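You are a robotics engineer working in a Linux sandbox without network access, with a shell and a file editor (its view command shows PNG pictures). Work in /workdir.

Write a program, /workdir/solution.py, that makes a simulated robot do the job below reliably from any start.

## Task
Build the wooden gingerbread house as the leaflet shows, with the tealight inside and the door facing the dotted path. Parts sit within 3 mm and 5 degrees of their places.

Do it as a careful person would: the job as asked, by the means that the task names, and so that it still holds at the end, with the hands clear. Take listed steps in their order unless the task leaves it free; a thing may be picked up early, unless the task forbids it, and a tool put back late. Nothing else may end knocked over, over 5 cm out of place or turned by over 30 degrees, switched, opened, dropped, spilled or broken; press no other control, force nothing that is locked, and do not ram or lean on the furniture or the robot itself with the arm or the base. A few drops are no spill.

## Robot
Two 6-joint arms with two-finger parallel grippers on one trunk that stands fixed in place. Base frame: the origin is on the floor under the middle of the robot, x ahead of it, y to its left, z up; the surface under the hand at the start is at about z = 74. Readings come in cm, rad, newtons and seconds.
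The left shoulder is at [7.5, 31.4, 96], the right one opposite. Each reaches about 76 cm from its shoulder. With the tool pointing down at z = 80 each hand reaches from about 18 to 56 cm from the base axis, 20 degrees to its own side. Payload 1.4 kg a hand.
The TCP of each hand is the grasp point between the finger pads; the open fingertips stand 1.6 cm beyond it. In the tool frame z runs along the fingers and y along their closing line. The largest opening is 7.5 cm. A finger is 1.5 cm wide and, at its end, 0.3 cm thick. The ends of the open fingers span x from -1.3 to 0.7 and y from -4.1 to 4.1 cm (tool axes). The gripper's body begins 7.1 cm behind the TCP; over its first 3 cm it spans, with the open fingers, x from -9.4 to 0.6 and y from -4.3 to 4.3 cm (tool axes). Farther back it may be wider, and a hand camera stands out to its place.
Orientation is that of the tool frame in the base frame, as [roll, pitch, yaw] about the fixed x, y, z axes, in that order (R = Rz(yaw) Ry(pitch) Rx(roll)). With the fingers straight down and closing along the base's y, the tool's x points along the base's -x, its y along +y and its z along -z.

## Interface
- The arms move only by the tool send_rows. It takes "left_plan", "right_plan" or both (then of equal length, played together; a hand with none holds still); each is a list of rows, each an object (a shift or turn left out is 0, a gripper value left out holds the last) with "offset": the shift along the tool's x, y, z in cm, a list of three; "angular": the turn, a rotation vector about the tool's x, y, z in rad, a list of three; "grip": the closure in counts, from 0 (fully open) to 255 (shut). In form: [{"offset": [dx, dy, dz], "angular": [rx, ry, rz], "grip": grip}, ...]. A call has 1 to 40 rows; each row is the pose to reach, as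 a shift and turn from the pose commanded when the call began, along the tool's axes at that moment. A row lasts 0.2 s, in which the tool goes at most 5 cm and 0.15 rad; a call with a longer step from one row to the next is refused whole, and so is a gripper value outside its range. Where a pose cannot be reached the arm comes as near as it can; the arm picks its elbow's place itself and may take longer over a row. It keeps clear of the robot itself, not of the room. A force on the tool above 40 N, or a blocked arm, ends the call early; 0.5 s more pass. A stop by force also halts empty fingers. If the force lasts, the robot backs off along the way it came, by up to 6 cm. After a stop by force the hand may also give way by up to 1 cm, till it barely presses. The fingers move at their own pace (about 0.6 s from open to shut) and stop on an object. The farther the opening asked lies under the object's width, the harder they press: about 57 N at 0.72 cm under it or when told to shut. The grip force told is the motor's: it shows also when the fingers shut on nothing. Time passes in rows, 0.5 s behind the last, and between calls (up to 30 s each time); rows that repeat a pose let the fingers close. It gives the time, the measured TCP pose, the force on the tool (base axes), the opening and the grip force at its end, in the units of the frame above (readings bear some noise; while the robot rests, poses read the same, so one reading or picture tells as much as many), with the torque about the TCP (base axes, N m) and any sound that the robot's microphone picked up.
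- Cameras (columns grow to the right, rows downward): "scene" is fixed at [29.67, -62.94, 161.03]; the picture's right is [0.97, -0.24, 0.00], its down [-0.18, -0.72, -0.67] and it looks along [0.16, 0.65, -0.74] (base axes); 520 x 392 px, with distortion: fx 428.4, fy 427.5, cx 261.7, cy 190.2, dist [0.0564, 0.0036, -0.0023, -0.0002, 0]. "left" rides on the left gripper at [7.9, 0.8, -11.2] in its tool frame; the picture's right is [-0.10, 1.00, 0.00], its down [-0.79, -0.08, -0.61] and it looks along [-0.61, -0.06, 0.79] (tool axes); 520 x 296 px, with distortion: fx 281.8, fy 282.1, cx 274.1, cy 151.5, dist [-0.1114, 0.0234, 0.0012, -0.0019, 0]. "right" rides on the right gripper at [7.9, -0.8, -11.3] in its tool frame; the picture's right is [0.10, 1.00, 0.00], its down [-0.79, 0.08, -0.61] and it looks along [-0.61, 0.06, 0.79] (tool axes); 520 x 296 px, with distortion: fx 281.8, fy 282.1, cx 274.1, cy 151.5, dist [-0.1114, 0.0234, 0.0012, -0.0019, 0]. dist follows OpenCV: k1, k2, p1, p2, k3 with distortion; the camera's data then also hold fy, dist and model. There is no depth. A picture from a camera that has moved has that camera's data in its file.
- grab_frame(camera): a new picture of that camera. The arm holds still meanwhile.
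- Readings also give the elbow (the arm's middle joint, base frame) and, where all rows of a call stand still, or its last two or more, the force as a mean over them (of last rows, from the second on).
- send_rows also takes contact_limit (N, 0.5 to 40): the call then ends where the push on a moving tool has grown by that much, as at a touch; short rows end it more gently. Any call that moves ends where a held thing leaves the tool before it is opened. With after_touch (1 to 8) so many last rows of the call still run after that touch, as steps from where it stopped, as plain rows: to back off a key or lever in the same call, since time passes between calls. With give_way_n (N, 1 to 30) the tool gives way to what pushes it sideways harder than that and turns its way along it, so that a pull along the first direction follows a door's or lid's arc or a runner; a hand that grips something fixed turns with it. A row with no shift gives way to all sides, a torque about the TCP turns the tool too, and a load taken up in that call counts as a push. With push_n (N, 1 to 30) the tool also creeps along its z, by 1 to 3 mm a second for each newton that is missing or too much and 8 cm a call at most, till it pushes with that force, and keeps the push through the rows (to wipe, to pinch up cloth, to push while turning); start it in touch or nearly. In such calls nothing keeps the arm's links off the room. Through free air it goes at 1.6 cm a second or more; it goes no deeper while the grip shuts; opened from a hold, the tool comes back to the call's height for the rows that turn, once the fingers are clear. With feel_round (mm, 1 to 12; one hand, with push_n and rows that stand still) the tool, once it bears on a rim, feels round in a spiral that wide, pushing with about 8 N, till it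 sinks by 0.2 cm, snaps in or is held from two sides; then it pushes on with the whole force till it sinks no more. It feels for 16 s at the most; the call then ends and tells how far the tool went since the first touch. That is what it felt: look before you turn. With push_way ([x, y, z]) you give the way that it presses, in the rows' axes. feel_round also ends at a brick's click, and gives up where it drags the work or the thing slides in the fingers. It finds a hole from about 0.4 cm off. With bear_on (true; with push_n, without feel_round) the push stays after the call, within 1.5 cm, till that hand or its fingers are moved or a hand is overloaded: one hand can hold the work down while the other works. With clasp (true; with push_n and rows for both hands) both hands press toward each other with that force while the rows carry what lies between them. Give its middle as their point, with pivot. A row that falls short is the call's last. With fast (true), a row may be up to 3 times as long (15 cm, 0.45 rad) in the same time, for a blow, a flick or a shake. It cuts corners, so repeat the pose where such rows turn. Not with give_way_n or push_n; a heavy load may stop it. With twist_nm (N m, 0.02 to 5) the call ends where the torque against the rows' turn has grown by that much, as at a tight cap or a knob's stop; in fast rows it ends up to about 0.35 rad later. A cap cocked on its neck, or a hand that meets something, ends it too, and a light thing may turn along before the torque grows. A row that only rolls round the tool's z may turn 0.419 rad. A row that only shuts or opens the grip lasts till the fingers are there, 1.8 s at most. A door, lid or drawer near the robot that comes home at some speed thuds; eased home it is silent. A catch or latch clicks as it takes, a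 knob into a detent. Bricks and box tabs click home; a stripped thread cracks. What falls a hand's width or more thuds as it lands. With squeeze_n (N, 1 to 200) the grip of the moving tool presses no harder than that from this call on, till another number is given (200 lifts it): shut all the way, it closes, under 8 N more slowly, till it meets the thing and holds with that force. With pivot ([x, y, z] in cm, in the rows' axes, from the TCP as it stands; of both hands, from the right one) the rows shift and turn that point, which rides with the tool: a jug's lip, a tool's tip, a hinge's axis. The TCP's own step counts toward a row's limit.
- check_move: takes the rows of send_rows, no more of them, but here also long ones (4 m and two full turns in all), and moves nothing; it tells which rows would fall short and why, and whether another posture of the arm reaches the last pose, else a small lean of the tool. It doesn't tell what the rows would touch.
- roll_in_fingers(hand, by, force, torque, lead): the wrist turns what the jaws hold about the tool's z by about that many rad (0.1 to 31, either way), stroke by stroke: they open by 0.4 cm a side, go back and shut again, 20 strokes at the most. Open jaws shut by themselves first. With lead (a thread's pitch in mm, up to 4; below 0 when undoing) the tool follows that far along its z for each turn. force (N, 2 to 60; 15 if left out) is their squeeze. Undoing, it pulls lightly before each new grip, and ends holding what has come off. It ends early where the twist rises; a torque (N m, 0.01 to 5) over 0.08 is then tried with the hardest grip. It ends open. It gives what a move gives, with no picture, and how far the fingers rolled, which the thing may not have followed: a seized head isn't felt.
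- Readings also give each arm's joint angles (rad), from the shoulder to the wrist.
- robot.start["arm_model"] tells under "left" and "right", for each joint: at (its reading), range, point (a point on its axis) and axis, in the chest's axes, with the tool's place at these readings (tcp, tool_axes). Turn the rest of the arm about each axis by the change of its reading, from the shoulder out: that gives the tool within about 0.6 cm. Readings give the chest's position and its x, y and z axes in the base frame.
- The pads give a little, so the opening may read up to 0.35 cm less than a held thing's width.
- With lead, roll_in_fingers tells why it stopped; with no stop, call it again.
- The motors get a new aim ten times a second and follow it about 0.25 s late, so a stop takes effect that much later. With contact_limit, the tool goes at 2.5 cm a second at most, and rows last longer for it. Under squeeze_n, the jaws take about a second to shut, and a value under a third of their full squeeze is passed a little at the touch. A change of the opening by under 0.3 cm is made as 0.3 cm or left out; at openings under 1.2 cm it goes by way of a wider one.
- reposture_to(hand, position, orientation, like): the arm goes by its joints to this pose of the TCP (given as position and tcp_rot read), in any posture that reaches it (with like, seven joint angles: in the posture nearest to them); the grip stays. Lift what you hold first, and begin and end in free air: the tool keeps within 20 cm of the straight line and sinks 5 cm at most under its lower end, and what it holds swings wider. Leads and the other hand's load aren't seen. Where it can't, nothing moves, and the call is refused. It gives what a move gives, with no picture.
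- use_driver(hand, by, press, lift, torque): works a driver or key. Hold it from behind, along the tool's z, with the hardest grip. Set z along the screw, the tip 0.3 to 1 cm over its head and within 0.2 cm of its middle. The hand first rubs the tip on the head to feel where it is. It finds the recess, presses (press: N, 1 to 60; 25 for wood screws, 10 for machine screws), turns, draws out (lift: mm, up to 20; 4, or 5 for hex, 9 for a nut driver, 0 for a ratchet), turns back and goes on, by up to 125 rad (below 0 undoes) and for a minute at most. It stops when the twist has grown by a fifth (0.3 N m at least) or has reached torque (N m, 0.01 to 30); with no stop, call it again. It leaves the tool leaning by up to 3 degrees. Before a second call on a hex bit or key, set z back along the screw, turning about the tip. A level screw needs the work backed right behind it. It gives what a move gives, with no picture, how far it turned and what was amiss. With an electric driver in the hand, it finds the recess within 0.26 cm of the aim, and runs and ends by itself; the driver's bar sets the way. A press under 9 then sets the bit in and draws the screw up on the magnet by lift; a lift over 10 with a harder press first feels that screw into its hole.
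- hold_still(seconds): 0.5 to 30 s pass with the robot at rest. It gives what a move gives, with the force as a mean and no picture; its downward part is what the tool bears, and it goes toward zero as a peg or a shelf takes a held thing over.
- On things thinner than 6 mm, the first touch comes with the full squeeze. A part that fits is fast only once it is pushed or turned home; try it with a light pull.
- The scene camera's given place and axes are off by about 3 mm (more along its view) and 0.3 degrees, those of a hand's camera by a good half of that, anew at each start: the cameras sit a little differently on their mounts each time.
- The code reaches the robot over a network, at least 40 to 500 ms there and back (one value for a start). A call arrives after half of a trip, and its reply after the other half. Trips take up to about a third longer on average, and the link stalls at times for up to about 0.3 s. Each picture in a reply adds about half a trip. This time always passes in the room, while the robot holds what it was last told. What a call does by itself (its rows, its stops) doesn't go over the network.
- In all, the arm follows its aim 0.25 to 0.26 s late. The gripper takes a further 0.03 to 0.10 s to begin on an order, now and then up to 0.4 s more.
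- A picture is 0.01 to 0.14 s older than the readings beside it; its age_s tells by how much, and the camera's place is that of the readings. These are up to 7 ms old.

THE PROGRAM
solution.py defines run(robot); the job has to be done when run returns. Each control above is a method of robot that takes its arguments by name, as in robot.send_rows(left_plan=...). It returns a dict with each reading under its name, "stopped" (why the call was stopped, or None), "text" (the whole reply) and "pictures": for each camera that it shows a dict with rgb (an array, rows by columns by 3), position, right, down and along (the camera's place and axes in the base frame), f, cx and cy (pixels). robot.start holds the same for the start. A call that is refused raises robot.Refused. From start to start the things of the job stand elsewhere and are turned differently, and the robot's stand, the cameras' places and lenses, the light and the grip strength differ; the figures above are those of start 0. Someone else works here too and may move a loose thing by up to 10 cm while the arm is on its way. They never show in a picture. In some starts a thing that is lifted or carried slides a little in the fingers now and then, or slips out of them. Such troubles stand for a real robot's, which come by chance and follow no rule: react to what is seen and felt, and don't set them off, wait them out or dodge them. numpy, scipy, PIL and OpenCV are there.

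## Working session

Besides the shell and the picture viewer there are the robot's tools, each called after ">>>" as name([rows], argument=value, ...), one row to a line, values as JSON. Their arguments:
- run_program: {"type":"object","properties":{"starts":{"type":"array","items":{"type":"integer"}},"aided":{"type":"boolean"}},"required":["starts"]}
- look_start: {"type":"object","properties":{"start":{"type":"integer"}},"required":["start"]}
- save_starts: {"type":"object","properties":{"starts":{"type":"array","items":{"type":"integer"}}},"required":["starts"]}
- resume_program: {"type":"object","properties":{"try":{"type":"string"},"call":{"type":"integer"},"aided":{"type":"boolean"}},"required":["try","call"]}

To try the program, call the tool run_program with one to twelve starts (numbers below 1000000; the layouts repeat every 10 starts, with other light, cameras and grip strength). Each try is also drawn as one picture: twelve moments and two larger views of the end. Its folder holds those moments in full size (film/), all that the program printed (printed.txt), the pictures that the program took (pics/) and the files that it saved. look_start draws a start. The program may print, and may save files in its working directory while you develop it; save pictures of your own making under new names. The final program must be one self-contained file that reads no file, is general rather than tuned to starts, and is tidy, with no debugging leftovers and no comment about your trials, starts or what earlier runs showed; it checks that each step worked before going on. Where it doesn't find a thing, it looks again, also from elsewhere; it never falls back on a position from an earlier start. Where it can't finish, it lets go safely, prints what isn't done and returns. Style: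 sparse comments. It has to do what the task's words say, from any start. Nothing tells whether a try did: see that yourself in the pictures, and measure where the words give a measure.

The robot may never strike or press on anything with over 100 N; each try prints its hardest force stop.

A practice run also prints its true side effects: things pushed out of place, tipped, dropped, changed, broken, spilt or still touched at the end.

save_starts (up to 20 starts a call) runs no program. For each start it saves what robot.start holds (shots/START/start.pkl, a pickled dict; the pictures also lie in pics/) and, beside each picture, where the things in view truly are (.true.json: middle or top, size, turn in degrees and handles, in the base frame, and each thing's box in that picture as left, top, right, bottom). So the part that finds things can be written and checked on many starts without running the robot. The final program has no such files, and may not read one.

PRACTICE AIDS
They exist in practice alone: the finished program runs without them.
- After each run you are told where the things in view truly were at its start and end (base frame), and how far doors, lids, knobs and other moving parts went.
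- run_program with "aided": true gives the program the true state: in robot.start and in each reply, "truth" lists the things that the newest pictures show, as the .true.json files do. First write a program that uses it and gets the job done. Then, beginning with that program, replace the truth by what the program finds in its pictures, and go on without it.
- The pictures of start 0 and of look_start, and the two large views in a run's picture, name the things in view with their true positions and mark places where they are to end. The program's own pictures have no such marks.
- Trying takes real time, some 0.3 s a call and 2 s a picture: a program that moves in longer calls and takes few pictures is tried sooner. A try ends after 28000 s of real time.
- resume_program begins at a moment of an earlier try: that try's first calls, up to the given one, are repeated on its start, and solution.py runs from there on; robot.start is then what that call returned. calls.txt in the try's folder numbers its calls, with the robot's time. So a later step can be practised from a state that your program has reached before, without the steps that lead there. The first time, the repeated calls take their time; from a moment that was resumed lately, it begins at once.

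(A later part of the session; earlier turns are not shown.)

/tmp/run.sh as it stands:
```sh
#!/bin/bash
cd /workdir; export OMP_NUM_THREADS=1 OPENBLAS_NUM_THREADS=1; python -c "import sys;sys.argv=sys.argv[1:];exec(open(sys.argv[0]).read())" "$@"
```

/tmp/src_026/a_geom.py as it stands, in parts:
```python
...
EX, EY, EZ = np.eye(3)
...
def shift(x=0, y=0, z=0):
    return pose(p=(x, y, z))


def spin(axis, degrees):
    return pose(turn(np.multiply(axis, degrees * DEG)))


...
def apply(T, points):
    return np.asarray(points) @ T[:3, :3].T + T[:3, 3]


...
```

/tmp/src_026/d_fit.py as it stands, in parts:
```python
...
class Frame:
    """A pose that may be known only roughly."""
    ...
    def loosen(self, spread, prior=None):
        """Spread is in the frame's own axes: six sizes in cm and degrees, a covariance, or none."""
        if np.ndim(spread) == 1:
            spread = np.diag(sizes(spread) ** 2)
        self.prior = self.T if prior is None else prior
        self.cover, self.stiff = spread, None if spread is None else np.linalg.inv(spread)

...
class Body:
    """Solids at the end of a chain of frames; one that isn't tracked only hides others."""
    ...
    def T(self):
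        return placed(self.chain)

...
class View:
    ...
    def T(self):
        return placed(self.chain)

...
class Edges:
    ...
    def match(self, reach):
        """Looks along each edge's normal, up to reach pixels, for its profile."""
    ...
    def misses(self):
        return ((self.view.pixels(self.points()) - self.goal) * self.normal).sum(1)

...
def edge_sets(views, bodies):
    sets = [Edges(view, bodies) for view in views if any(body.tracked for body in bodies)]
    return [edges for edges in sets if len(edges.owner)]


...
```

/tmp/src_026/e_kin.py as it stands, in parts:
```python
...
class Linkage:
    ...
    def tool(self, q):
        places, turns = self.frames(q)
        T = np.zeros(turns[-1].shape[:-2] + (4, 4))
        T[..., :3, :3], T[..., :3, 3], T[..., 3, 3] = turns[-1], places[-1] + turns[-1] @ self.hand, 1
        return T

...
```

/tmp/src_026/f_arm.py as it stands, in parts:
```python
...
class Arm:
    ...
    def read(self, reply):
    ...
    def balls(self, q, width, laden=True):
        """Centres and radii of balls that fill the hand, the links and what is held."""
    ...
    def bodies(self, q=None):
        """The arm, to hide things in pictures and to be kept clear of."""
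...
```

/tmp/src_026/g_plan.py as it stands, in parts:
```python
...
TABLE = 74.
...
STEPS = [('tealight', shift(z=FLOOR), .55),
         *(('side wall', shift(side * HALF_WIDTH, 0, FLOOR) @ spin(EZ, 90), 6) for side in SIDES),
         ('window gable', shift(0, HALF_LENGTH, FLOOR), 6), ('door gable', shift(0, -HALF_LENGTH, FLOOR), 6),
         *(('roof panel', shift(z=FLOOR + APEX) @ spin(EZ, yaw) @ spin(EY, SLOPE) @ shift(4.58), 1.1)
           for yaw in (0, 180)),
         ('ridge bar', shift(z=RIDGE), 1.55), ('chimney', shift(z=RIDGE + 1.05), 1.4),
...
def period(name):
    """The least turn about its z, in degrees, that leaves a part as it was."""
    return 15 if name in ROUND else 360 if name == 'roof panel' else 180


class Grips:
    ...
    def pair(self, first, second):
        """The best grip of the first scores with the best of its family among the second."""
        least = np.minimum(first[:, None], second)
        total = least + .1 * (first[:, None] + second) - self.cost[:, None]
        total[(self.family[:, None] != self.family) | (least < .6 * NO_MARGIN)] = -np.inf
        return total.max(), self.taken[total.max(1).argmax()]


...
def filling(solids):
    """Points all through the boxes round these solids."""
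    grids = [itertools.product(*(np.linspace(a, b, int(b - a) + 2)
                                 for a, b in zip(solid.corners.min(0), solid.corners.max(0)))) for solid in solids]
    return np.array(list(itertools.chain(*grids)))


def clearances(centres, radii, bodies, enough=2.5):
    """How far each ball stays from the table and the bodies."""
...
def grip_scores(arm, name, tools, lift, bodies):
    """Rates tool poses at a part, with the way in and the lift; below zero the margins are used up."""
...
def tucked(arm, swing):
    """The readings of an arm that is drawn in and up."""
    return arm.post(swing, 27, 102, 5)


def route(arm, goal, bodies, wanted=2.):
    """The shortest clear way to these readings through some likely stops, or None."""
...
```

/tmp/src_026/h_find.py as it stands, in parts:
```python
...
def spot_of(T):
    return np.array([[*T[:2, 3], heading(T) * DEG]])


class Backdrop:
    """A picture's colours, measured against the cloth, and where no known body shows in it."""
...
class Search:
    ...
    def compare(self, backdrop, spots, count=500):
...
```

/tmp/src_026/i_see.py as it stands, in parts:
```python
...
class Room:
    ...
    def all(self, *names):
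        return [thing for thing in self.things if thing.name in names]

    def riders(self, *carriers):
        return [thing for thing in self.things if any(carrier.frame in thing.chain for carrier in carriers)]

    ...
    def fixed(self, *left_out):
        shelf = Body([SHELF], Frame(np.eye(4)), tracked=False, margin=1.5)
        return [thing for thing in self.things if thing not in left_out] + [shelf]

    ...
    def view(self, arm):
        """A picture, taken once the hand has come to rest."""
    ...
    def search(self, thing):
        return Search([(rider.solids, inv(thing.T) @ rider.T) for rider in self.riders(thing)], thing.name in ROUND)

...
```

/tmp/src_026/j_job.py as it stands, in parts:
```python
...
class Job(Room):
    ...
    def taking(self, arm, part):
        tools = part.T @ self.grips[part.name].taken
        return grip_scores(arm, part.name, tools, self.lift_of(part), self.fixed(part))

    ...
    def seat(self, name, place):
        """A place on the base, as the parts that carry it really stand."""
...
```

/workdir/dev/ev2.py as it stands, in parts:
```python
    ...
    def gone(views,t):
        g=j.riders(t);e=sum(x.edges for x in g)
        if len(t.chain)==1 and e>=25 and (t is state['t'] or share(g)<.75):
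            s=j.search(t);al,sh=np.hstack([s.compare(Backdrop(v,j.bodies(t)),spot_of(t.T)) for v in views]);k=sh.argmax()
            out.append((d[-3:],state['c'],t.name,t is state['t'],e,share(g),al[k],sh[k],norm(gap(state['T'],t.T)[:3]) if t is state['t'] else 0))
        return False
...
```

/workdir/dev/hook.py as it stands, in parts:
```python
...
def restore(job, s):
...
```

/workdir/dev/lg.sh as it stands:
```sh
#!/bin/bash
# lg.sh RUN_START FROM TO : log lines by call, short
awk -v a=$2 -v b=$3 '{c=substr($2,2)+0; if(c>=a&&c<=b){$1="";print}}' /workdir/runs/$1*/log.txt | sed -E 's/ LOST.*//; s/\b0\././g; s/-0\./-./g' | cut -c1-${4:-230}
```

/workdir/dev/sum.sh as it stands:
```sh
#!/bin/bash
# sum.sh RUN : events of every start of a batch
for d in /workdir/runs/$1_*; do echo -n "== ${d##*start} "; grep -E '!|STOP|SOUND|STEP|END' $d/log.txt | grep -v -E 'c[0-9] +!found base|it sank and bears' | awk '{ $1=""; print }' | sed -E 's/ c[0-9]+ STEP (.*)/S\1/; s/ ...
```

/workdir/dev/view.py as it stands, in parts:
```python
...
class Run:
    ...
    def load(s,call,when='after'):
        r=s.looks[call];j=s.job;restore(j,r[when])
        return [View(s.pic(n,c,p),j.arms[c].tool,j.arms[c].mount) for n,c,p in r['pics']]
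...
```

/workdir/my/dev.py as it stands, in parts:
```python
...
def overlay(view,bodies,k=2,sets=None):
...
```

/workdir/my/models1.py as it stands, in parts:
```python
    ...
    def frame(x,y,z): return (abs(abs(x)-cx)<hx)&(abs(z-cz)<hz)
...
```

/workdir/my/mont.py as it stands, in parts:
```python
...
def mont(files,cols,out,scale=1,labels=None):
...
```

```bash
cd /workdir && bash dev/sum.sh 026; bash dev/lg.sh 026_start150 700 760 200; cat dev/view.py
```

```text
== 150 S-1; c126 T:left arm: cannot be lined up;S2; c507 gone ridge bar 221 330; c507 T:the ridge bar has moved; c511 found ridge bar; c528 gone ridge bar 221 326; c528 T:the ridge bar has moved; c529 T:right arm: cannot get there; c534 found ridge bar; c546 gone ridge bar 226 324; c546 T:the ridge bar has moved; c550 found ridge bar; c567 gone ridge bar 231 331; c567 T:the ridge bar has moved; c568 T:right arm: cannot get there; c571 found ridge bar; c589 gone ridge bar 224 325; c589 T:the ridge bar has moved; c593 found ridge bar; c605 gone ridge bar 211 322; c605 T:the ridge bar has moved; c609 T:right arm: cannot get there; c613 found ridge bar;S8; c739 T:left arm: no clear way back; c742 END;
== 151 S-1; c108 gone holder 0 0;S2; c125 found holder;S3; c381 T:left arm: cannot be lined up;S7; c580 gone fir 7 136; c580 found fir; c580 T:the fir has moved;S11; c656 END;
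== 152 S-1; c616 END;
== 153 S-1; c55 slip [-0.02 -0.09 0.07 -0.4 0.2 -0.0] 113 -> 142;S1; c603 END;
== 154 S-1; c689 END;
== 155 S-1; c606 END;
== 156 S-1; c10 found base;S0; c606 END;
== 157 S-1; c573 END;
== 158 S-1; c15 found base;S0; c339 gone roof panel 86 266; c339 found roof panel;S7; c467 gone holder 42 67;S9; c494 found holder;S10; c626 END;
== 159 S-1; c34 gone tealight 107 164; c34 T:the tealight has moved; c38 found tealight;S1; c125 gone holder 19 20;S2; c133 found holder;S3; c383 gone roof panel 0 315; c383 T:the roof panel has moved; c398 T:the roof panel is not to be seen; c414 T:right arm: cannot get there; c424 T:the roof panel is not to be seen; c469 END;
 c700 look r+l ba:307/313 ho:204/213 ro:162/174 ro:284/292 ri:398/435 ch:316/365 si:115/115 do:183/193 | l[-.01 -.01 .00 -.0 -.0 .0] r[-.01 .04 .01 .1 .1 -.1]
 c700 sits [.11 -.11 .08 .3 -.2 -.3] ok
 c700 built ro[.10 .04 -.00 .2 .2 -.1] ri[.09 -.12 .04 .1 .2 -.0] ch[.11 -.11 .08 .3 -.2 -.3] play [np.float64(.3), np.float64(.4)]
 c700 STEP 9
 c700 PICK left lamp post [48.98 35.48 74. ] tool z [ . -. -1.]
 c701 jaws left 3.8000000000000003 -> 3.81 .0
 c702 travel left 1 to [38.06 37.5 86.09] qerr [-2 -2 -5 -6 -1 -8]
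 c703 look l ba:267/291 ho:73/74 ro:271/279 la:118/121 fi:57/57 fi:106/107 si:99/101 do:82/83 | l[-.14 -.13 -.17 .5 -.7 -.1]
 c704 travel left 1 to [49.44 35.57 83.19] qerr [ 0 -4 2 -11 1 -3]
 c705 look l ba:159/161 ho:303/304 ro:95/99 la:185/187 fi:58/64 si:56/56 | l[.03 -.18 -.16 .3 -.4 -.0]
 c706 slide [-.25 -.21 -3.70 .4 -1.1 .1] -> [-.07 .04 -.09 .0 -.4 -.1] F [-5.3, -1.1, .7] w 3.81
 c709 look l ba:57/57 ho:288/291 la:239/247 fi:111/112 | l[.01 -.01 -.07 .0 -.4 -.0]
 c709 align [-.01 .03 -.06 .1 -.6 -1.2] ok
 c710 slide [-.00 .03 -3.56 .1 -.6 -1.2] -> [.03 .05 .05 -.1 -.1 -.5] F [-1.8, -.3, .5] w 3.81
 c711 look l ho:244/245 la:292/299 fi:221/227 | l[-.01 .01 -.05 .2 -.2 -.0]
 c711 align [.01 .07 .02 .1 -.1 -.6] ok
 c712 jaws left 0 -> 2.07 56.8
 c713 slide [.00 .01 1.50 .0 .0 .0] -> [.30 -.09 .51 -.0 .7 .1] F [-5.0, .0, -2.2] w 2.07
 c714 look l ho:254/259 la:266/291 fi:193/202 | l[-.02 .06 .06 .0 -.1 -.1] | held[.03 .01 -.02 -.3 -.1 .0]
 c714 PLACE lamp post
 c714 part [-31.43 3.04 -.69 -.9 -.2 58.5]
 c715 travel right 1 to [ 25.01 -48.92 102.27] qerr [ 5 -15 6 0 5 5]
 c716 travel left 1 to [52.49 17.46 83.82] qerr [ 4 10 -6 4 -3 6]
 c717 look l ba:312/323 ho:68/82 ro:314/316 la:270/287 fi:127/127 ri:57/57 si:228/228 | l[-.05 -.04 .00 .0 -.0 .0] | held[-.01 .01 .03 -.2 .1 -.0]
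 c718 travel left 2 to [48.77 3.88 80.07] qerr [-1 12 -9 6 -7 11]
 c719 jaws right 7.5 -> 7.5 .2
 c720 travel right 1 to [ 34.72 -11.77 83.22] qerr [-1 12 1 -4 -2 -3]
 c720 watcher 2 [ 25.82 -19.3 89.84] [ .66 .58 -.47]
 c722 look l+r ba:510/547 ho:47/61 ro:252/341 la:319/372 fi:78/83 ri:136/141 do:249/253 | l[.11 -.11 .06 .3 -.0 -.1] r[.09 -.00 -.01 .1 .0 .1] | held[.00 -.00 -.03 .4 .0 .0]
 c722 part [-.18 -.23 2.29 -.2 .3 .8]
 c723 slide [-.14 -.37 -.74 .4 .0 -.8] -> [-.01 -.23 .18 .3 -.4 -.3] F [2.0, -1.0, -.5] w 2.07
 c728 look l+r ba:437/478 ho:41/54 ro:266/323 la:295/350 fi:81/88 ri:164/179 do:207/210 | l[-.01 .04 .00 -.0 -.0 .0] r[-.07 -.01 -.04 .1 -.2 .1] | held[-.00 -.00 -.01 .1 .1 .0]
 c728 part [.15 .08 1.63 -.1 .1 -2.7]
 c728 align [.07 -.01 .08 -.1 .1 -2.7] ok
 c728 sink
 c729 dip [-. 18.] -> [ . 23. . -9. 4. .] F [-.1, .9, -.3]
 c731 look l+r ba:408/435 ho:31/42 ro:256/338 la:263/300 fi:78/83 ri:105/108 do:209/210 | l[-.03 .01 -.02 .0 .0 .0] r[-.04 -.02 -.04 .1 -.2 .0] | held[.00 -.00 .00 -.1 -.1 -.0]
 c731 part [-.06 -.04 .59 -.7 .7 -2.9]
 c732 slide [-.01 -.04 -.79 1.0 -.2 2.9] -> [-.05 .03 -.21 .0 .1 -.0] F [.7, -.8, .9] w 2.07
 c734 look l+r ba:419/455 ro:201/326 la:262/301 fi:35/42 ri:62/67 do:210/216 | l[-.02 -.03 .01 .1 .0 .0] r[-.02 -.04 -.03 .0 -.2 .0] | held[.00 .00 -.00 -.0 -.0 -.0]
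 c734 part [-.00 -.03 -.00 .1 .2 .1]
 c734 sunk
 c735 jaws left 3.8000000000000003 -> 3.78 .1
 c736 slide [.00 -.00 3.50 .0 .0 .0] -> [-.08 -.20 .37 .3 -.1 .0] F [-.7, -1.1, -.6] w 3.78
 c738 look l+r ba:485/514 ho:48/68 ro:290/355 la:284/308 fi:95/100 ri:220/228 do:241/271 | l[-.00 -.01 .02 .2 -.1 -.0] r[-.04 -.02 -.04 .1 -.1 .1]
 c738 sits [.01 -.01 -.03 .3 .2 .1] ok
 c738 built ri[.13 -.06 .04 -.1 -.5 .0] ch[.00 .00 .00 -.0 -.0 -.0] la[.01 -.01 -.03 .3 .2 .1] play [np.float64(.5), np.float64(.4)]
 c738 STEP 10
 c738 PICK right fir [36.21 19. 74. ] tool z [-.02 .57 -.82]
 c739 jaws right 4.800000000000001 -> 4.79 .0
 c739 !TROUBLE left arm: no clear way back
 c739 PICK right fir [36.21 19. 74. ] tool z [-.02 .57 -.82]
 c739 jaws right 4.800000000000001 -> 4.79 .0
 c739 !TROUBLE left arm: no clear way back
 c739 PICK right fir [36.21 19. 74. ] tool z [-.02 .57 -.82]
 c739 jaws right 4.800000000000001 -> 4.79 .0
 c739 !TROUBLE left arm: no clear way back
 c739 PICK right fir [36.21 19. 74. ] tool z [-.02 .57 -.82]
 c739 jaws right 4.800000000000001 -> 4.79 .0
 c739 !TROUBLE left arm: no clear way back
 c739 PICK right fir [36.21 19. 74. ] tool z [-.02 .57 -.82]
 c739 jaws right 4.800000000000001 -> 4.79 .0
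 c739 !TROUBLE left arm: no clear way back
 c739 PICK right fir [36.21 19. 74. ] tool z [-.02 .57 -.82]
 c739 jaws right 4.800000000000001 -> 4.79 .0
 c739 !TROUBLE left arm: no clear way back
 c739 PICK right fir [36.21 19. 74. ] tool z [-.02 .57 -.82]
 c739 jaws right 4.800000000000001 -> 4.79 .0
 c739 !TROUBLE left arm: no clear way back
 c739 !TROUBLE left arm: no clear way back
 c740 travel right 1 to [ 25.15 -49.18 102.27] qerr [ -1 -10 -2 -4 2 0]
 c742 travel left 2 to [ 24.93 49.07 102.34] qerr [ 5 -12 0 2 14 3]
 c742 END
import sys,os,pickle,glob
os.environ.setdefault('OMP_NUM_THREADS','1')
sys.path.insert(0,'/workdir')
from my.dev import *
_h=open('/workdir/dev/hook.py').read()
exec(_h[_h.index('ARM_KEYS ='):_h.index('def wrap(')])
class Run:
    def __init__(s,name):
        s.dir=glob.glob(f'/workdir/runs/{name}*')[0] if not name.startswith('/') else name;s.recs=[]
        with open(s.dir+'/snaps.pkl','rb') as f:
            try:
                while 1:s.recs.append(pickle.load(f))
            except EOFError:pass
        s.looks={r['call']:r for r in s.recs if r['kind']=='look'}
        s.start=[r for r in s.recs if 'start' in r][0]['start']
        class R:
            start=s.start
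            class Refused(Exception):pass
            def reposture_to(x,**k):return s.start
        s.job=Job(R())
    def pic(s,n,c,p):
        if not hasattr(s,'files'):
            fs=sorted((f for f in glob.glob(s.dir+'/pics/*.png') if int(os.path.basename(f).split('_')[0])),key=lambda f:int(os.path.basename(f).split('_')[0]))
            off=0
            ns=[int(l.split()[0]) for l in open(s.dir+'/calls.txt') if 'grab_frame' in l][-len(fs):];s.files=dict(zip(ns,fs))
            if len(ns)!=len(fs):print('pictures',len(ns),len(fs))
        f=s.files[n];assert c in f[-10:]
        return dict(p,rgb=cv2.imread(f)[:,:,::-1])
    def load(s,call,when='after'):
        r=s.looks[call];j=s.job;restore(j,r[when])
        return [View(s.pic(n,c,p),j.arms[c].tool,j.arms[c].mount) for n,c,p in r['pics']]
    def show(s,calls,out='/tmp/v.png',k=2,when='after',dots=False,cols=2,crop=None,refit=False):
        ims=[];lab=[]
        for c in calls:
            vs=s.load(c,'before' if refit else when)
            if refit: s.job.study(vs)
            B=s.job.bodies()
            for v,(n,cam,p) in zip(vs,s.looks[c]['pics']):
                sets=None
                if dots:
                    sets=edge_sets([v],B)
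                    for e in sets:e.match(2)
                im=overlay(v,B,k,sets)
                if crop:
                    held=[a.held for a in s.job.arms.values() if a.held]
                    t=held[0] if held else s.job.built[-1]
                    u=(v.pixels(t.corners().mean(0))+.5)*k;u=np.array(im.shape[1::-1])-u
                    im=cv2.getRectSubPix(im,(crop,crop*3//4),tuple(map(float,u)))
                ims.append(im[::-1,::-1].copy() if cam=='scene' else im);lab.append(f'{n} {cam}')
        mont(ims,cols,out,1,lab)
if __name__=='__main__':
    kw=dict(a.split('=') for a in sys.argv[3:]);Run(sys.argv[1]).show(eval(sys.argv[2]+','),**{k:eval(v) for k,v in kw.items()})
```

```bash
cd /workdir && cat > /tmp/t.py <<'E'
exec(open('dev/view.py').read().split("if __name__")[0])
r=Run('026_start150');j=r.job
s=[x for x in r.recs if x['kind']=='state' and x['call']==739][0]
restore(j,s['after'])
L,R=j.arms['left'],j.arms['right']
print(L.T[:3,3],R.T[:3,3],L.q,R.q)
for nm,b in (('fixed',j.fixed()),('other',R.bodies())):
    c=clearances(*L.balls(L.q,L.width),b);print(nm,c.min(),c.argmin(),len(c))
    c=clearances(*L.balls(tucked(L,45),L.width),b);print(nm,c.min(),c.argmin(),len(c))
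print(route(L,tucked(L,45),j.fixed()))
print(route(L,tucked(L,45),j.fixed()+R.bodies()))
print(route(R,tucked(R,45),j.fixed()+L.bodies()))
E
/tmp/run.sh /tmp/t.py
```

```text
[48.77  3.95 80.85] [ 34.91 -11.63  83.51] [ 0.64  0.94  1.12  1.04  1.58 -1.81] [ 0.73  0.24  2.25  0.2   1.86 -0.2 ]
fixed 0.8337143031647543 44 133
fixed 2.5 0 133
other 1.6791766422324907 2 133
other 2.5 0 133
[array([ 0.64,  0.9 ,  0.97,  1.24,  1.58, -1.82]), array([-0.81,  0.08,  1.57,  1.37,  1.59,  0.03])]
[array([ 0.6 ,  0.74,  1.25,  1.  ,  1.49, -1.71]), array([-0.81,  0.08,  1.57,  1.37,  1.59,  0.03])]
[array([-0.75,  0.1 ,  1.55,  1.44,  1.58,  0.11])]
```

```bash
cd /workdir && cat >> /tmp/t.py <<'E'
import time
for k in range(8):
    t=time.time();x=route(L,tucked(L,45),j.fixed()+R.bodies());print(x is not None and len(x),time.time()-t)
R.tool.T=R.T
for k in range(8):
    t=time.time();x=route(L,tucked(L,45),j.fixed(None)+R.bodies());print(x is not None and len(x),time.time()-t)
E
/tmp/run.sh /tmp/t.py | tail -16; diff -r src /tmp/src_026 | head
```

```text
False 0.16403841972351074
False 0.14570331573486328
False 0.1741652488708496
False 0.1871178150177002
False 0.143143892288208
False 0.16000914573669434
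False 0.1438274383544922
False 0.1253519058227539
False 0.1734325885772705
False 0.17079710960388184
False 0.13265180587768555
False 0.13213825225830078
False 0.14350152015686035
False 0.1222538948059082
False 0.13893342018127441
False 0.15848278999328613
```

```bash
cd /workdir && bash dev/lg.sh 026_start150 495 512 200; /tmp/run.sh dev/view.py 026_start150 503,507 dots=1 k=2 cols=1
```

```text
 c495 travel left 1 to [32.42 -6.88 82.79] qerr [ 0 -3 6 -11 -1 -4]
 c496 look l ri:65/79 | l[.16 -.16 .14 .2 .3 .2]
 c497 travel left 1 to [ 27.72 -14.14 81.66] qerr [-4 -1 -5 11 -6 0]
 c498 look l ri:221/324 | l[.28 .05 .12 -.1 .3 .0]
 c499 slide [.66 .10 -3.67 .7 .5 .1] -> [-.03 -.14 -.08 .2 .0 .1] F [-.1, 2.2, .0] w 2.52
 c503 look l ri:249/329 | l[.13 .02 .06 .0 .2 -.1]
 c503 align [.16 .03 -.11 -.2 .3 .4]
 c505 look l ri:245/327 | l[.00 .01 .00 .0 .0 .0]
 c505 align [-.04 .04 -.09 -.2 -.2 -.6] ok
 c506 slide [-.04 .04 -3.59 -.2 -.2 -.6] -> [-.08 .02 -.05 -.1 -.2 -.4] F [-1.4, 1.0, -.1] w 2.52
 c507 !gone ridge bar 221 330
 c507 look l | l[.08 .01 .08 .0 .0 -.1]
 c507 !TROUBLE the ridge bar has moved
 c508 slide [.04 -.03 3.61 .2 .0 .2] -> [-.03 -.11 .00 .3 -.4 .3] F [-.1, 1.0, -1.1] w 2.52
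 c509 travel left 1 to [ 25.13 49.11 102.31] qerr [ 2 -9 -2 0 3 1]
 c510 travel right 1 to [ 21.44 -17.01 91.44] qerr [ 1 5 2 -1 2 -1]
 c511 !found ridge bar [ 27.64 -20.5 ] -> [ 27.65 -20.18] 59.8
 c511 look r ba:85/85 ri:266/266 | r[-.02 .09 -.03 -.3 -.1 -.2]
 c511 PICK left ridge bar [ 27.65 -20.18 74. ] tool z [-. -.71 -.71]
 c511 jaws left 2.56 -> 2.52 .1
 c512 travel right 1 to [ 24.99 -48.9 101.83] qerr [ 0 -5 13 -3 -1 3]
```

View /tmp/v.png

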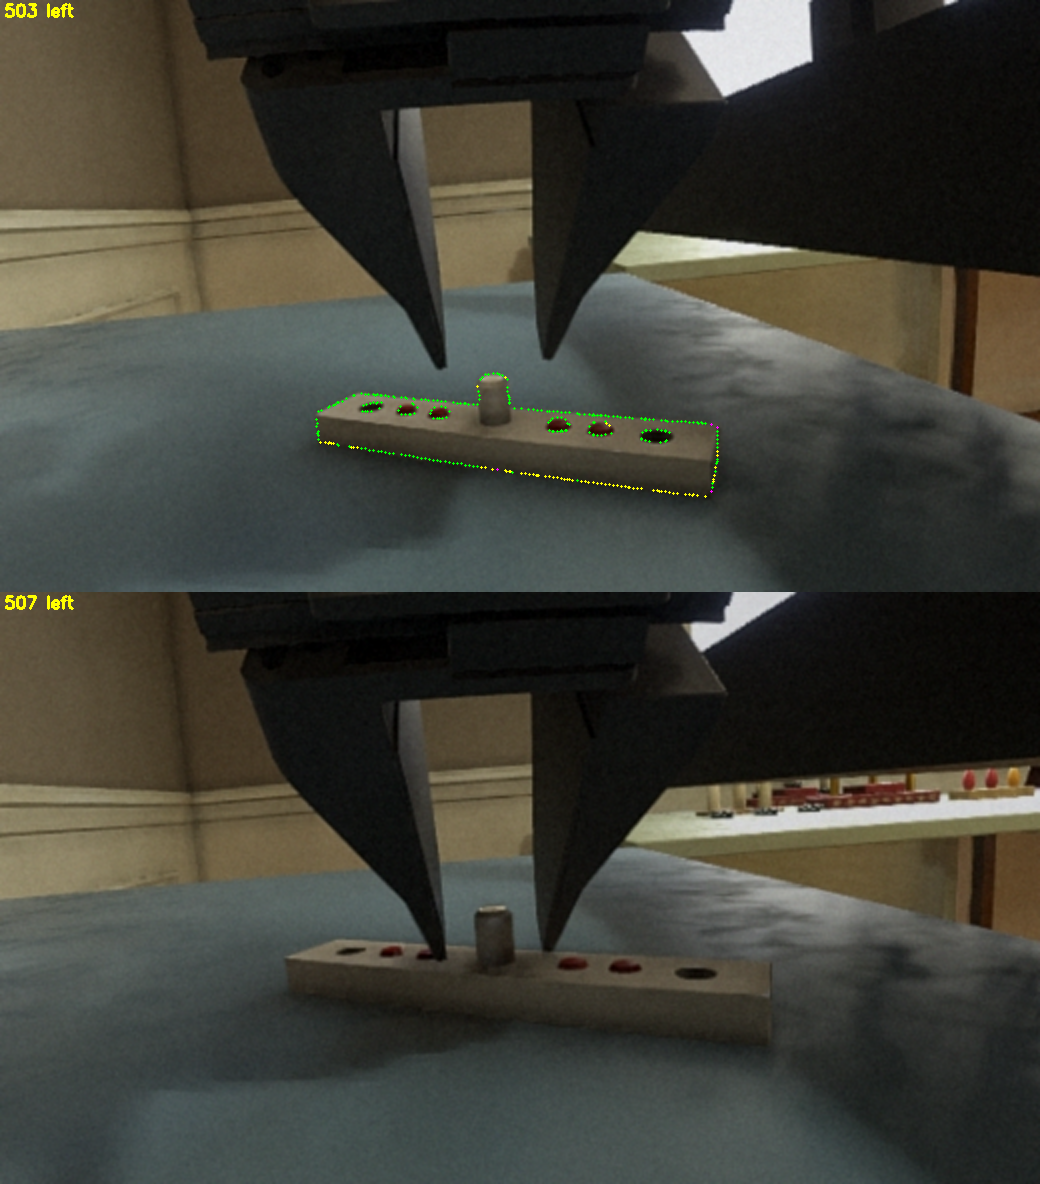

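```bash
cd /workdir && cat > /tmp/t.py <<'E'
exec(open('dev/view.py').read().split("if __name__")[0])
ims=[];lab=[]
for name,c,what in (('026_start151',108,'holder'),('026_start158',467,'holder'),('026_start159',34,'tealight'),('026_start159',125,'holder')):
    r=Run(name);j=r.job
    vs=r.load(c);t=j.all(what)[0];j.lost=[x for x in j.lost if x is not t]
    for th in j.things: th.frame.loosen(None)
    for a in j.arms.values(): a.tool.loosen(None)
    B=j.bodies()
    for v in vs:
        sets=edge_sets([v],B)
        for e in sets:e.match(2)
        print(name,c,[(b.name,int((e.owner==n).sum()),int(((e.owner==n)&(e.weight>.1)&(abs(e.misses())<1)).sum())) for e in sets for n,b in enumerate(B) if b in j.riders(t)], j.search(t).compare(Backdrop(v,j.bodies(t)),spot_of(t.T)).ravel())
        ims.append(overlay(v,B,1,sets));lab.append(f'{name[-3:]} {c}')
mont(ims,2,'/tmp/v.png',1,lab)
E
/tmp/run.sh /tmp/t.py; cat dev/ev2.py
```

```text
026_start151 108 [('holder', 0, 0), ('side wall', 0, 0), ('door gable', 0, 0), ('window gable', 0, 0)] [1. 0.]
026_start151 108 [('holder', 0, 0), ('side wall', 0, 0), ('door gable', 24, 4), ('window gable', 19, 5)] [0.55 0.21]
026_start158 467 [('holder', 66, 44)] [0.55 0.61]
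026_start159 34 [('tealight', 165, 105)] [0.59 0.57]
026_start159 125 [('holder', 0, 0), ('side wall', 0, 0), ('door gable', 0, 0), ('window gable', 0, 0)] [1. 0.]
026_start159 125 [('holder', 21, 20), ('side wall', 14, 11), ('door gable', 67, 34), ('window gable', 63, 41)] [0.53 0.57]
import sys;sys.path.insert(0,'/workdir/dev')
from view import *
from multiprocessing import Pool
def one(d):
    r=Run(d);j=r.job;out=[];j.seek=lambda v,t:False;state={}
    def gone(views,t):
        g=j.riders(t);e=sum(x.edges for x in g)
        if len(t.chain)==1 and e>=25 and (t is state['t'] or share(g)<.75):
            s=j.search(t);al,sh=np.hstack([s.compare(Backdrop(v,j.bodies(t)),spot_of(t.T)) for v in views]);k=sh.argmax()
            out.append((d[-3:],state['c'],t.name,t is state['t'],e,share(g),al[k],sh[k],norm(gap(state['T'],t.T)[:3]) if t is state['t'] else 0))
        return False
    j.gone=gone
    for c in list(r.looks)[7::4]:
        vs=r.load(c,'after');ts=[t for t in j.things if len(t.chain)==1 and t not in j.lost and r.looks[c]['after']['things'][j.things.index(t)]['edges']>40 and t is not j.base and not (t is j.holder and len(j.riders(t))==1)]
        if ts:
            t=ts[c//3%len(ts)];T=t.T;t.frame.T=shift(*(2+c%7)*np.array([np.cos(c),np.sin(c)]))@t.T;state.update(t=t,c=c,T=T);j.study(vs)
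    return out
with Pool(2) as p: res=sum(p.map(one,sorted(glob.glob('/workdir/runs/019*'))),[])
pickle.dump(res,open('/tmp/gone.pkl','wb'))
```

View /tmp/v.png

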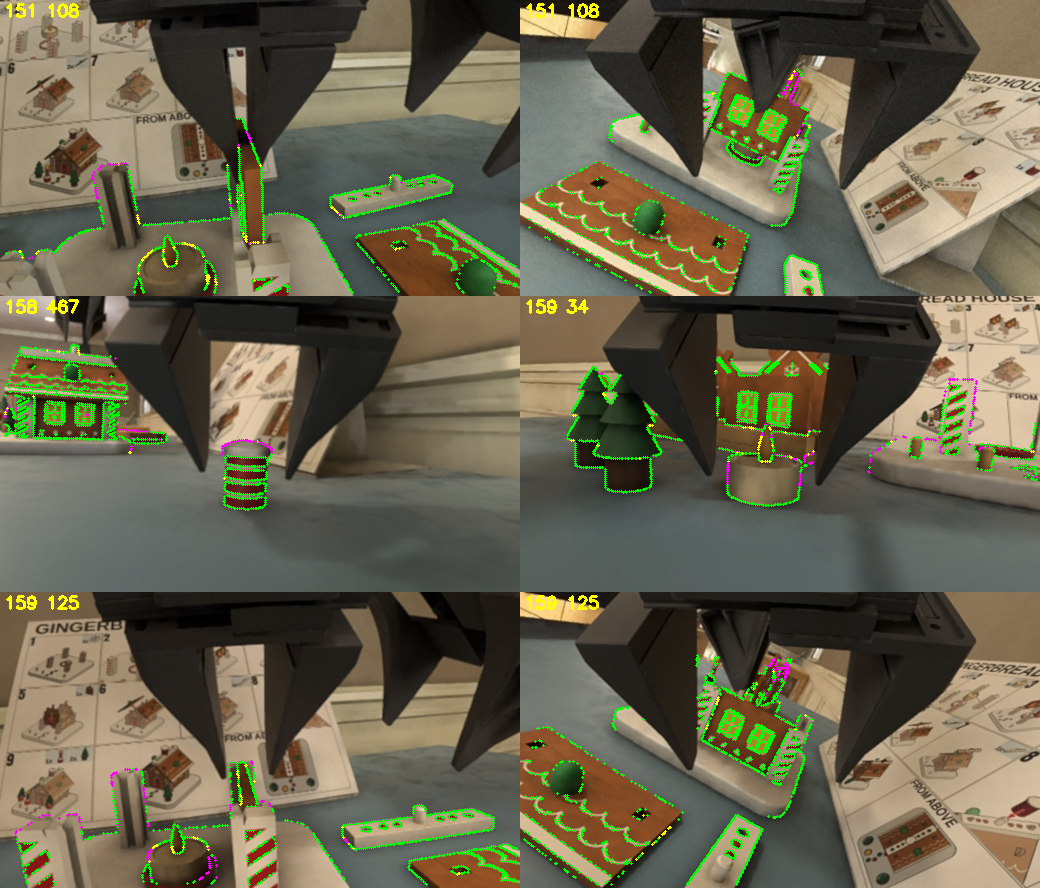

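```bash
cd /workdir && sed -i 's#runs/019\*#runs/026*#; s#\[7::4\]#[7::3]#' dev/ev2.py && time /tmp/run.sh dev/ev2.py; cat > /tmp/t.py <<'E'
import pickle,numpy as np
res=pickle.load(open('/tmp/gone.pkl','rb'))
mv=[r for r in res if r[3] and r[8]>1];st=[r for r in res if not r[3]]
print(len(mv),len(st))
def old(r):
    e,s,a,sh=r[4:8]
    return s<=.7 and (sh>.55 and a<.6 or e>50 and s<.3)
def new(k,e0=50,s0=.3):
    def f(r):
        e,s,a,sh=r[4:8]
        return s<=.7 and (sh>.55 and a+s<k and a<.6 or e>e0 and s<s0)
    return f
for n,f in [('old',old)]+[((k,e0),new(k,e0)) for k in (.8,.9,1,1.1) for e0 in (50,80)]:
    print(n,sum(map(f,mv)),sum(map(f,st)))
print([ (r[2][:4],r[4],round(r[5],2),round(r[6],2),round(r[7],2),round(r[8],1)) for r in mv if old(r) and not new(.9)(r)])
print([ (r[0],r[1],r[2][:4],r[4],round(r[5],2),round(r[6],2),round(r[7],2)) for r in st if old(r)])
E
python /tmp/t.py | sed 's/np.float64//g; s/np.int64//g'
```

```text
435 64
old 378 12
(0.8, 50) 371 5
(0.8, 80) 355 5
(0.9, 50) 371 5
(0.9, 80) 356 5
(1, 50) 374 7
(1, 80) 359 7
(1.1, 50) 378 10
(1.1, 80) 363 10
[('roof', (322), (0.64), (0.39), (0.89), (1.8)), ('ridg', (235), (0.5), (0.49), (0.88), (2.0)), ('ridg', (183), (0.54), (0.49), (0.67), (1.8)), ('ridg', (159), (0.49), (0.51), (0.59), (1.9)), ('roof', (322), (0.58), (0.49), (0.78), (1.7)), ('fir', (50), (0.42), (0.59), (0.7), (3.0)), ('ridg', (98), (0.44), (0.53), (0.59), (3.0))]
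[('151', 24, 'lamp', (58), (0.66), (0.37), (1.0)), ('151', 211, 'fir', (66), (0.59), (0.38), (0.94)), ('153', 268, 'lamp', (25), (0.6), (0.59), (0.59)), ('154', 71, 'fir', (104), (0.48), (0.57), (1.0)), ('154', 607, 'fir', (131), (0.52), (0.38), (1.0)), ('156', 534, 'hold', (151), (0.66), (0.39), (0.56)), ('158', 462, 'hold', (67), (0.69), (0.54), (0.56)), ('159', 22, 'lamp', (102), (0.23), (0.21), (0.89)), ('159', 34, 'lamp', (120), (0.1), (0.07), (0.69)), ('159', 43, 'fir', (71), (0.38), (0.23), (0.64)), ('159', 53, 'fir', (112), (0.31), (0.28), (0.77)), ('159', 282, 'fir', (35), (0.46), (0.32), (0.57))]
real	3m29.015s
user	5m45.363s
sys	0m3.217s
```

```bash
cd /workdir && bash dev/lg.sh 026_start159 355 400 170 | grep -v -E 'align|jaws'; ls runs/026_start159; cat runs/026_start159/printed.txt
```

```text
 c355 travel right 1 to [ 32.02 -24.44 86.47] qerr [ -1 -14 2 -5 -2 -4]
 c356 look r ba:34/90 ro:280/292 ri:96/97 | r[-.15 .10 -.03 -.3 -.5 -.1]
 c357 travel right 1 to [ 42.04 -30.45 83.36] qerr [ 0 0 3 -2 0 1]
 c358 look r ro:318/323 ri:170/170 ch:83/84 | r[.05 .04 -.03 -.2 .1 -.0]
 c359 slide [.13 .23 -3.49 -.1 -.2 .7] -> [-.06 .15 -.00 -.1 -.2 -.1] F [2.7, -.6, -.4] w 3.43
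 c361 look r ro:313/317 ri:155/155 | r[-.01 .00 -.05 -.2 -.1 -.0]
 c362 slide [-.10 .03 -3.55 -.2 -.3 -1.7] -> [-.12 -.02 -.02 -.0 -.1 .2] F [.3, .8, .3] w 3.43
 c364 look r ro:308/322 ri:118/120 | r[-.00 .03 -.03 -.2 -.0 -.0]
 c366 slide [.00 -.00 1.50 .0 .0 .0] -> [.10 -.04 .22 .1 .1 -.1] F [.7, .0, -2.1] w 1.72
 c367 look r ro:309/323 ri:135/136 ch:94/95 | r[-.01 .00 -.03 -.0 -.0 .0] | held[-.02 -.00 .00 -.2 -.5 .0]
 c368 travel left 1 to [ 25.03 48.82 102.2 ] qerr [ 2 -18 8 -2 3 7]
 c369 travel right 2 to [ 28.21 -19.66 78.5 ] qerr [ 2 -9 4 -5 -8 1]
 c370 look r ro:293/312 ri:176/176 | r[.03 -.03 -.05 .2 -.1 .1] | held[.01 .00 -.01 .1 .1 .0]
 c371 slide [-.13 .09 -1.61 -.0 -.7 .1] -> [.07 -.02 .04 -.2 .2 -.2] F [.7, -.2, -1.8] w 1.72
 c372 look r ro:298/316 ri:89/89 | r[.02 -.00 -.00 .0 -.0 .0] | held[.00 .00 -.00 .0 -.1 .0]
 c373 slide [.00 .01 -.71 .0 .0 .0] -> [.11 .04 -.30 -.1 .3 -.0] F [-1.3, -.8, 3.2] w 1.72
 c374 look r ro:317/325 ri:69/69 | r[.00 -.00 -.01 .1 -.0 .0] | held[.00 -.00 .02 .3 -.5 .1]
 c376 slide [-.06 -.02 3.49 .1 -.2 -.0] -> [.04 .04 -.06 .1 -.3 -.2] F [-2.1, -1.6, -.2] w 3.4
 c377 look r ro:317/321 ri:198/198 | r[-.00 -.03 .09 .2 -.2 .1]
 c377 PICK left roof panel [ 27.86 -20.15 74. ] tool z [-.25 -.43 -.87]
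 c379 travel right 1 to [ 24.93 -49.15 101.88] qerr [ 0 -11 18 -13 11 2]
 c380 travel left 1 to [34.99 -7.86 82.65] qerr [ 3 3 -4 -5 1 1]
 c381 look l ro:292/292 | l[.02 .03 .17 -.1 .3 -.1]
 c382 travel left 1 to [ 30.01 -16.53 81.66] qerr [ -2 21 -11 3 5 4]
 c383 !gone roof panel 0 315
 c383 look l | l[-.00 -.00 -.00 .0 -.0 .0]
 c383 !TROUBLE the roof panel has moved
 c384 travel left 1 to [ 25.07 48.96 102.2 ] qerr [ 3 -10 3 0 3 -2]
 c385 travel right 1 to [ 28.34 -27.25 91.25] qerr [ 0 -3 8 -7 -7 3]
 c386 look r ch:100/101 | r[.01 -.04 -.02 .2 -.0 .1]
 c387 travel right 1 to [ 23.5 -12.39 97.22] qerr [ 2 -7 -1 -3 6 -2]
 c388 look r ba:281/293 ri:92/92 | r[.06 .09 -.06 -.3 .1 -.0]
 c389 travel right 1 to [ 35.96 -42.49 93.95] qerr [ 0 0 2 -3 -4 2]
 c390 look r ri:119/120 ch:69/69 | r[-.08 .07 -.05 .1 -.4 -.2]
 c391 travel left 1 to [35.06 -5.12 91.54] qerr [ 3 -4 -3 1 7 -4]
 c392 look l ba:214/230 ro:307/307 do:78/87 | l[-.04 -.03 -.03 .0 -.2 -.0]
 c393 travel right 1 to [ 50.62 -38.93 94.33] qerr [ 1 -4 -1 -1 -4 -3]
 c394 look r ri:58/58 | r[-.11 .06 -.10 -.1 -.3 -.1]
 c395 travel left 1 to [22.29 36.51 94.21] qerr [ 5 -6 0 5 -5 11]
 c396 look l | l[-.12 .07 -.13 -.1 -.4 -.1]
 c397 travel left 1 to [58.81 40.84 97.42] qerr [ -3 2 -14 5 -3 -1]
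 c398 look l ho:246/247 la:79/81 | l[-.15 -.00 -.05 .1 -.3 -.0]
 c398 !TROUBLE the roof panel is not to be seen
 c399 travel right 1 to [ 22.96 -33.74 93.93] qerr [-7 1 6 -9 -8 -9]
 c400 look r ch:95/96 | r[-.01 -.06 -.07 .2 -.2 .1]
calls.txt
film
film.png
log.txt
pics
printed.txt
snaps.pkl
solution.py
Stopped: the roof panel is not to be seen. Not in place: roof panel, ridge bar, chimney, lamp post, fir, fir
```

```bash
cd /workdir && /tmp/run.sh dev/view.py 026_start159 381,383,386,400 k=1 cols=2
```

```text
(no output)
```

View /tmp/v.png

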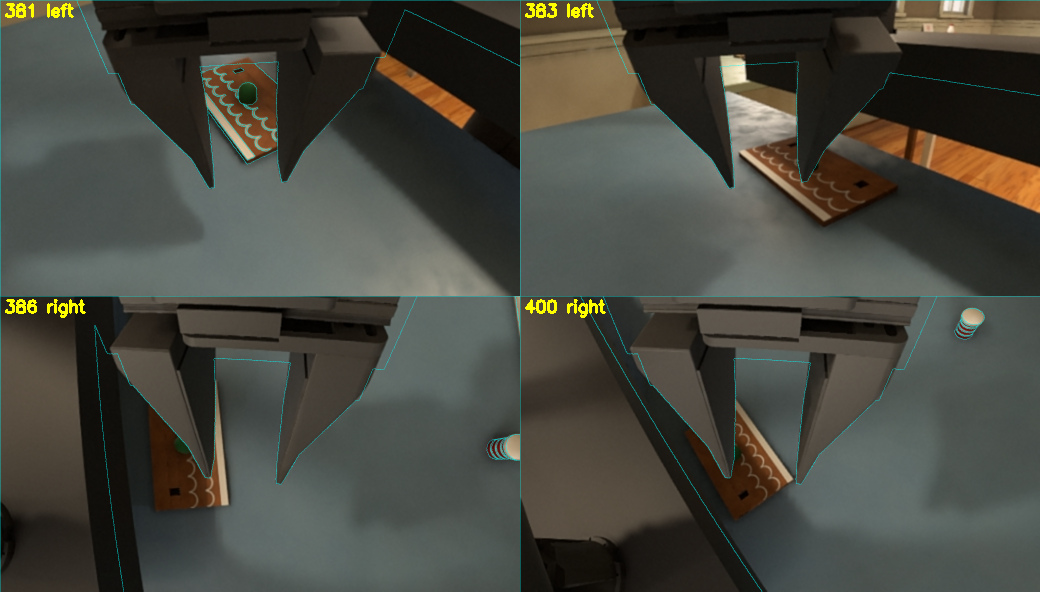

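```bash
cd /workdir && cat > /tmp/t.py <<'E'
exec(open('dev/view.py').read().split("if __name__")[0])
r=Run('026_start159');j=r.job;r.load(400)
shelf=j.fixed()[-1:]
for name in ('roof panel','chimney'):
    print(name)
    g=j.grips[name]
    for x in (16,18,20,22,24,70,74,78,82):
        row=''
        for y in range(-44,57,4):
            sc=[max(grip_scores(a,name,shift(x,y,TABLE)@spin(EZ,30)@g.taken,1.5*EZ,shelf).max(),-1) for a in j.arms.values()]
            row+=' %4.1f'%max(sc)
        print(x,row)
E
/tmp/run.sh /tmp/t.py
```

```text
roof panel
16  -0.3 -0.3 -0.3 -0.3 -0.3 -0.3 -0.3 -0.3 -0.3 -0.3 -0.4 -0.3 -0.3 -0.4 -0.3 -0.3 -0.3 -0.3 -0.3 -0.3 -0.3 -0.3 -0.3 -0.3  1.1  1.1
18  -0.3 -0.3 -0.4 -0.3 -0.3 -0.3 -0.3 -0.3 -0.3 -0.3 -0.4 -0.3 -0.3 -0.3 -0.3 -0.3 -0.3 -0.3 -0.3 -0.3 -0.3 -0.3 -0.3  0.5  1.1  1.1
20  -0.3 -0.3 -0.3 -0.4 -0.4 -0.3 -0.1 -0.1 -0.1 -0.1 -0.2 -0.3 -0.1 -0.1 -0.1 -0.1 -0.1 -0.3 -0.3 -0.3 -0.4 -0.4 -0.4  1.1  1.1  1.1
22   0.8  0.2 -0.3 -0.1  0.1  0.5  0.9  0.9  0.9  0.8  0.5  0.5  0.5  0.9  0.9  0.9  0.9  0.5  0.3 -0.1 -0.3  0.2  0.8  1.1  1.1  1.1
24   1.1  1.1  1.1  1.1  1.1  1.1  1.1  1.1  1.1  1.1  1.1  1.1  1.1  1.1  1.1  1.1  1.1  1.1  1.1  1.1  1.1  1.1  1.1  1.1  1.1  1.1
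70   1.1  1.1  1.1  1.1  1.1  1.1  1.1  1.1  0.9  0.9  0.1 -0.1  0.5  0.9  1.1  1.1  1.1  1.1  1.1  1.1  1.1  1.1  1.1  1.1  0.9  0.7
74  -0.1  0.1  0.6  0.8  0.8  0.6  0.3 -0.1 -0.1 -1.0 -1.0 -1.0 -1.0 -0.1 -0.1  0.4  0.8  0.9  0.9  0.9  0.9  0.9  0.5 -0.1 -0.1 -1.0
78  -1.0 -1.0 -1.0 -1.0 -1.0 -1.0 -1.0 -1.0 -1.0 -1.0 -1.0 -1.0 -1.0 -1.0 -1.0 -1.0 -1.0 -1.0 -1.0 -1.0 -1.0 -1.0 -1.0 -1.0 -1.0 -1.0
82  -1.0 -1.0 -1.0 -1.0 -1.0 -1.0 -1.0 -1.0 -1.0 -1.0 -1.0 -1.0 -1.0 -1.0 -1.0 -1.0 -1.0 -1.0 -1.0 -1.0 -1.0 -1.0 -1.0 -1.0 -1.0 -1.0
chimney
16  -0.3 -0.3 -0.3 -0.3 -0.3 -0.3 -0.3 -0.3 -0.3 -0.3 -0.4 -0.3 -0.3 -0.3 -0.3 -0.3 -0.3 -0.4 -0.3 -0.3 -0.3 -0.4 -0.3 -0.3  1.1  1.1
18  -0.3 -0.3 -0.3 -0.3 -0.3 -0.3 -0.3 -0.3 -0.3 -0.3 -0.4 -0.3 -0.3 -0.3 -0.3 -0.3 -0.3 -0.3 -0.3 -0.3 -0.3 -0.3 -0.3  0.5  1.1  1.1
20  -0.4 -0.3 -0.3 -0.4 -0.4 -0.3 -0.3 -0.3 -0.3 -0.3 -0.3 -0.3 -0.3 -0.3 -0.3 -0.3 -0.3 -0.3 -0.3 -0.3 -0.4 -0.4 -0.4  1.1  1.1  1.1
22   0.8  0.1 -0.3  0.2  0.3  0.3  0.9  0.9  0.9  0.8  0.3  0.3  0.5  0.9  0.9  0.9  0.9  0.3  0.3  0.2 -0.3  0.1  0.8  1.1  1.1  1.1
24   1.1  1.1  1.1  1.1  1.1  1.1  1.1  1.1  1.1  1.1  1.1  1.1  1.1  1.1  1.1  1.1  1.1  1.1  1.1  1.1  1.1  1.1  1.1  1.1  1.1  1.1
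70   1.1  1.1  1.1  1.1  1.1  1.1  1.1  1.1  1.1  1.1  0.3  0.3  0.5  1.1  1.1  1.1  1.1  1.1  1.1  1.1  1.1  1.1  1.1  1.1  1.1  0.7
74   0.3  0.3  0.6  0.8  0.8  0.6  0.3  0.3  0.3 -1.0 -1.0 -1.0 -1.0 -0.1  0.3  0.4  0.8  1.1  1.1  1.1  1.1  0.9  0.5  0.3  0.1 -1.0
78  -1.0 -1.0 -1.0 -1.0 -1.0 -1.0 -1.0 -1.0 -1.0 -1.0 -1.0 -1.0 -1.0 -1.0 -1.0 -1.0 -1.0 -1.0 -1.0 -1.0 -1.0 -1.0 -1.0 -1.0 -1.0 -1.0
82  -1.0 -1.0 -1.0 -1.0 -1.0 -1.0 -1.0 -1.0 -1.0 -1.0 -1.0 -1.0 -1.0 -1.0 -1.0 -1.0 -1.0 -1.0 -1.0 -1.0 -1.0 -1.0 -1.0 -1.0 -1.0 -1.0
```

```bash
cd /workdir && cat > /tmp/t.py <<'E'
exec(open('dev/view.py').read().split("if __name__")[0])
from multiprocessing import Pool
def one(d):
    out=[]
    r=Run(d);j=r.job
    calls=[int(l.split()[1][1:]) for l in open(d+'/log.txt') if 'RELAY' in l]
    for c in calls:
        s=[x for x in r.recs if x['kind'] in('state','look') and x['call']<=c][-1];restore(j,s['after'])
        name,place,depth=STEPS[len(j.built)];end=j.seat(name,place);drop=(depth+1.5)*end[:3,2]
        grips, parts = j.grips[name], [part for part in j.all(name) if part not in j.built]
        first = {(arm, part): j.taking(arm, part) for arm in j.arms.values() for part in parts}
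        last = {(arm, part): grip_scores(arm, name, end @ grips.held, drop, j.fixed(part)) for arm, part in first}
        taker = max(last, key=lambda pair: last[pair].max())[0]
        giver, part = max(first, key=lambda pair: first[pair].max() + .3 * (pair[0] is not taker))
        others=j.fixed(part)
        def rated(spot, bodies):
            given, taken = grips.pair(first[giver, part], grip_scores(giver, part.name, spot @ grips.held, 2 * EZ, bodies))
            onward = grips.pair(grip_scores(taker, part.name, spot @ grips.taken, 2 * EZ, bodies), last[taker, part])[0]
            return min(given, onward) + .1 * (given + onward), min(given, onward), taken, spot
        raised = [Body(body.solids, Frame(shift(z=2.5) @ body.T)) for body in others]
        points = filling(part.solids) + (0, 0, 2.5)
        line=f'{d[-3:]} {name[:5]} {giver.side[0]}>{taker.side[0]} '
        for x in (28,32,36,40):
            spots=[shift(x,y,TABLE)@spin(EZ,yaw) for y in range(-20,21,4) for yaw in range(0,period(name),30)]
            spots=[spot for spot in spots if clearances(apply(spot, points), 0, raised).min() > 2]
            spots.sort(key=lambda spot: -rated(spot, [])[0])
            o=[rated(s,others) for s in spots[:8]]
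            if o: b=max(o,key=lambda o:o[0]);line+=' | %d,%3d %.2f %.2f'%(x,b[3][1,3],b[0],b[1])
        out.append(line)
    return out
with Pool(2) as p:
    for o in p.map(one,sorted(glob.glob('/workdir/runs/026*'))): print('\n'.join(o))
E
time /tmp/run.sh /tmp/t.py
```

```text
150 roof  r>l  | 28,-12 1.58 1.32 | 32,-16 1.58 1.32 | 36,-12 1.58 1.32 | 40,  0 1.58 1.32
150 ridge r>l  | 28,-20 1.48 1.23 | 32,-20 1.49 1.24 | 36,-20 1.49 1.24 | 40,-20 1.49 1.24
151 roof  r>l  | 28,-12 1.58 1.32 | 32,-12 1.58 1.32 | 36,-12 1.58 1.32 | 40,-12 1.54 1.28
152 roof  r>l  | 28,-16 1.55 1.29 | 32,-12 1.58 1.32 | 36,-12 1.55 1.29 | 40,-16 1.52 1.26
153 roof  r>l  | 28,-16 1.57 1.31 | 32,-16 1.58 1.32 | 36,-12 1.58 1.32 | 40,-16 1.53 1.27
154 roof  r>l  | 28,-12 1.55 1.29 | 32,-12 1.55 1.29 | 36, -8 1.55 1.29 | 40,  0 1.55 1.29
155 roof  r>l  | 28,-12 1.57 1.31 | 32,-12 1.58 1.32 | 36,-12 1.58 1.32 | 40,-16 1.53 1.27
156 roof  r>l  | 28,-12 1.58 1.32 | 32,-12 1.58 1.32 | 36, -8 1.58 1.32 | 40,-12 1.54 1.28
157 roof  r>l  | 28,-12 1.57 1.31 | 32,-12 1.58 1.32 | 36,-16 1.54 1.28 | 40,-16 1.52 1.27
158 roof  r>l  | 28,-16 1.56 1.30 | 32,-12 1.58 1.32 | 36,-12 1.58 1.32 | 40, -8 1.58 1.32
159 roof  r>l  | 28,-20 1.52 1.26 | 32,-20 1.52 1.26 | 36,-16 1.52 1.26 | 40,-16 1.52 1.26
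real	0m35.611s
user	1m1.796s
sys	0m1.805s
```

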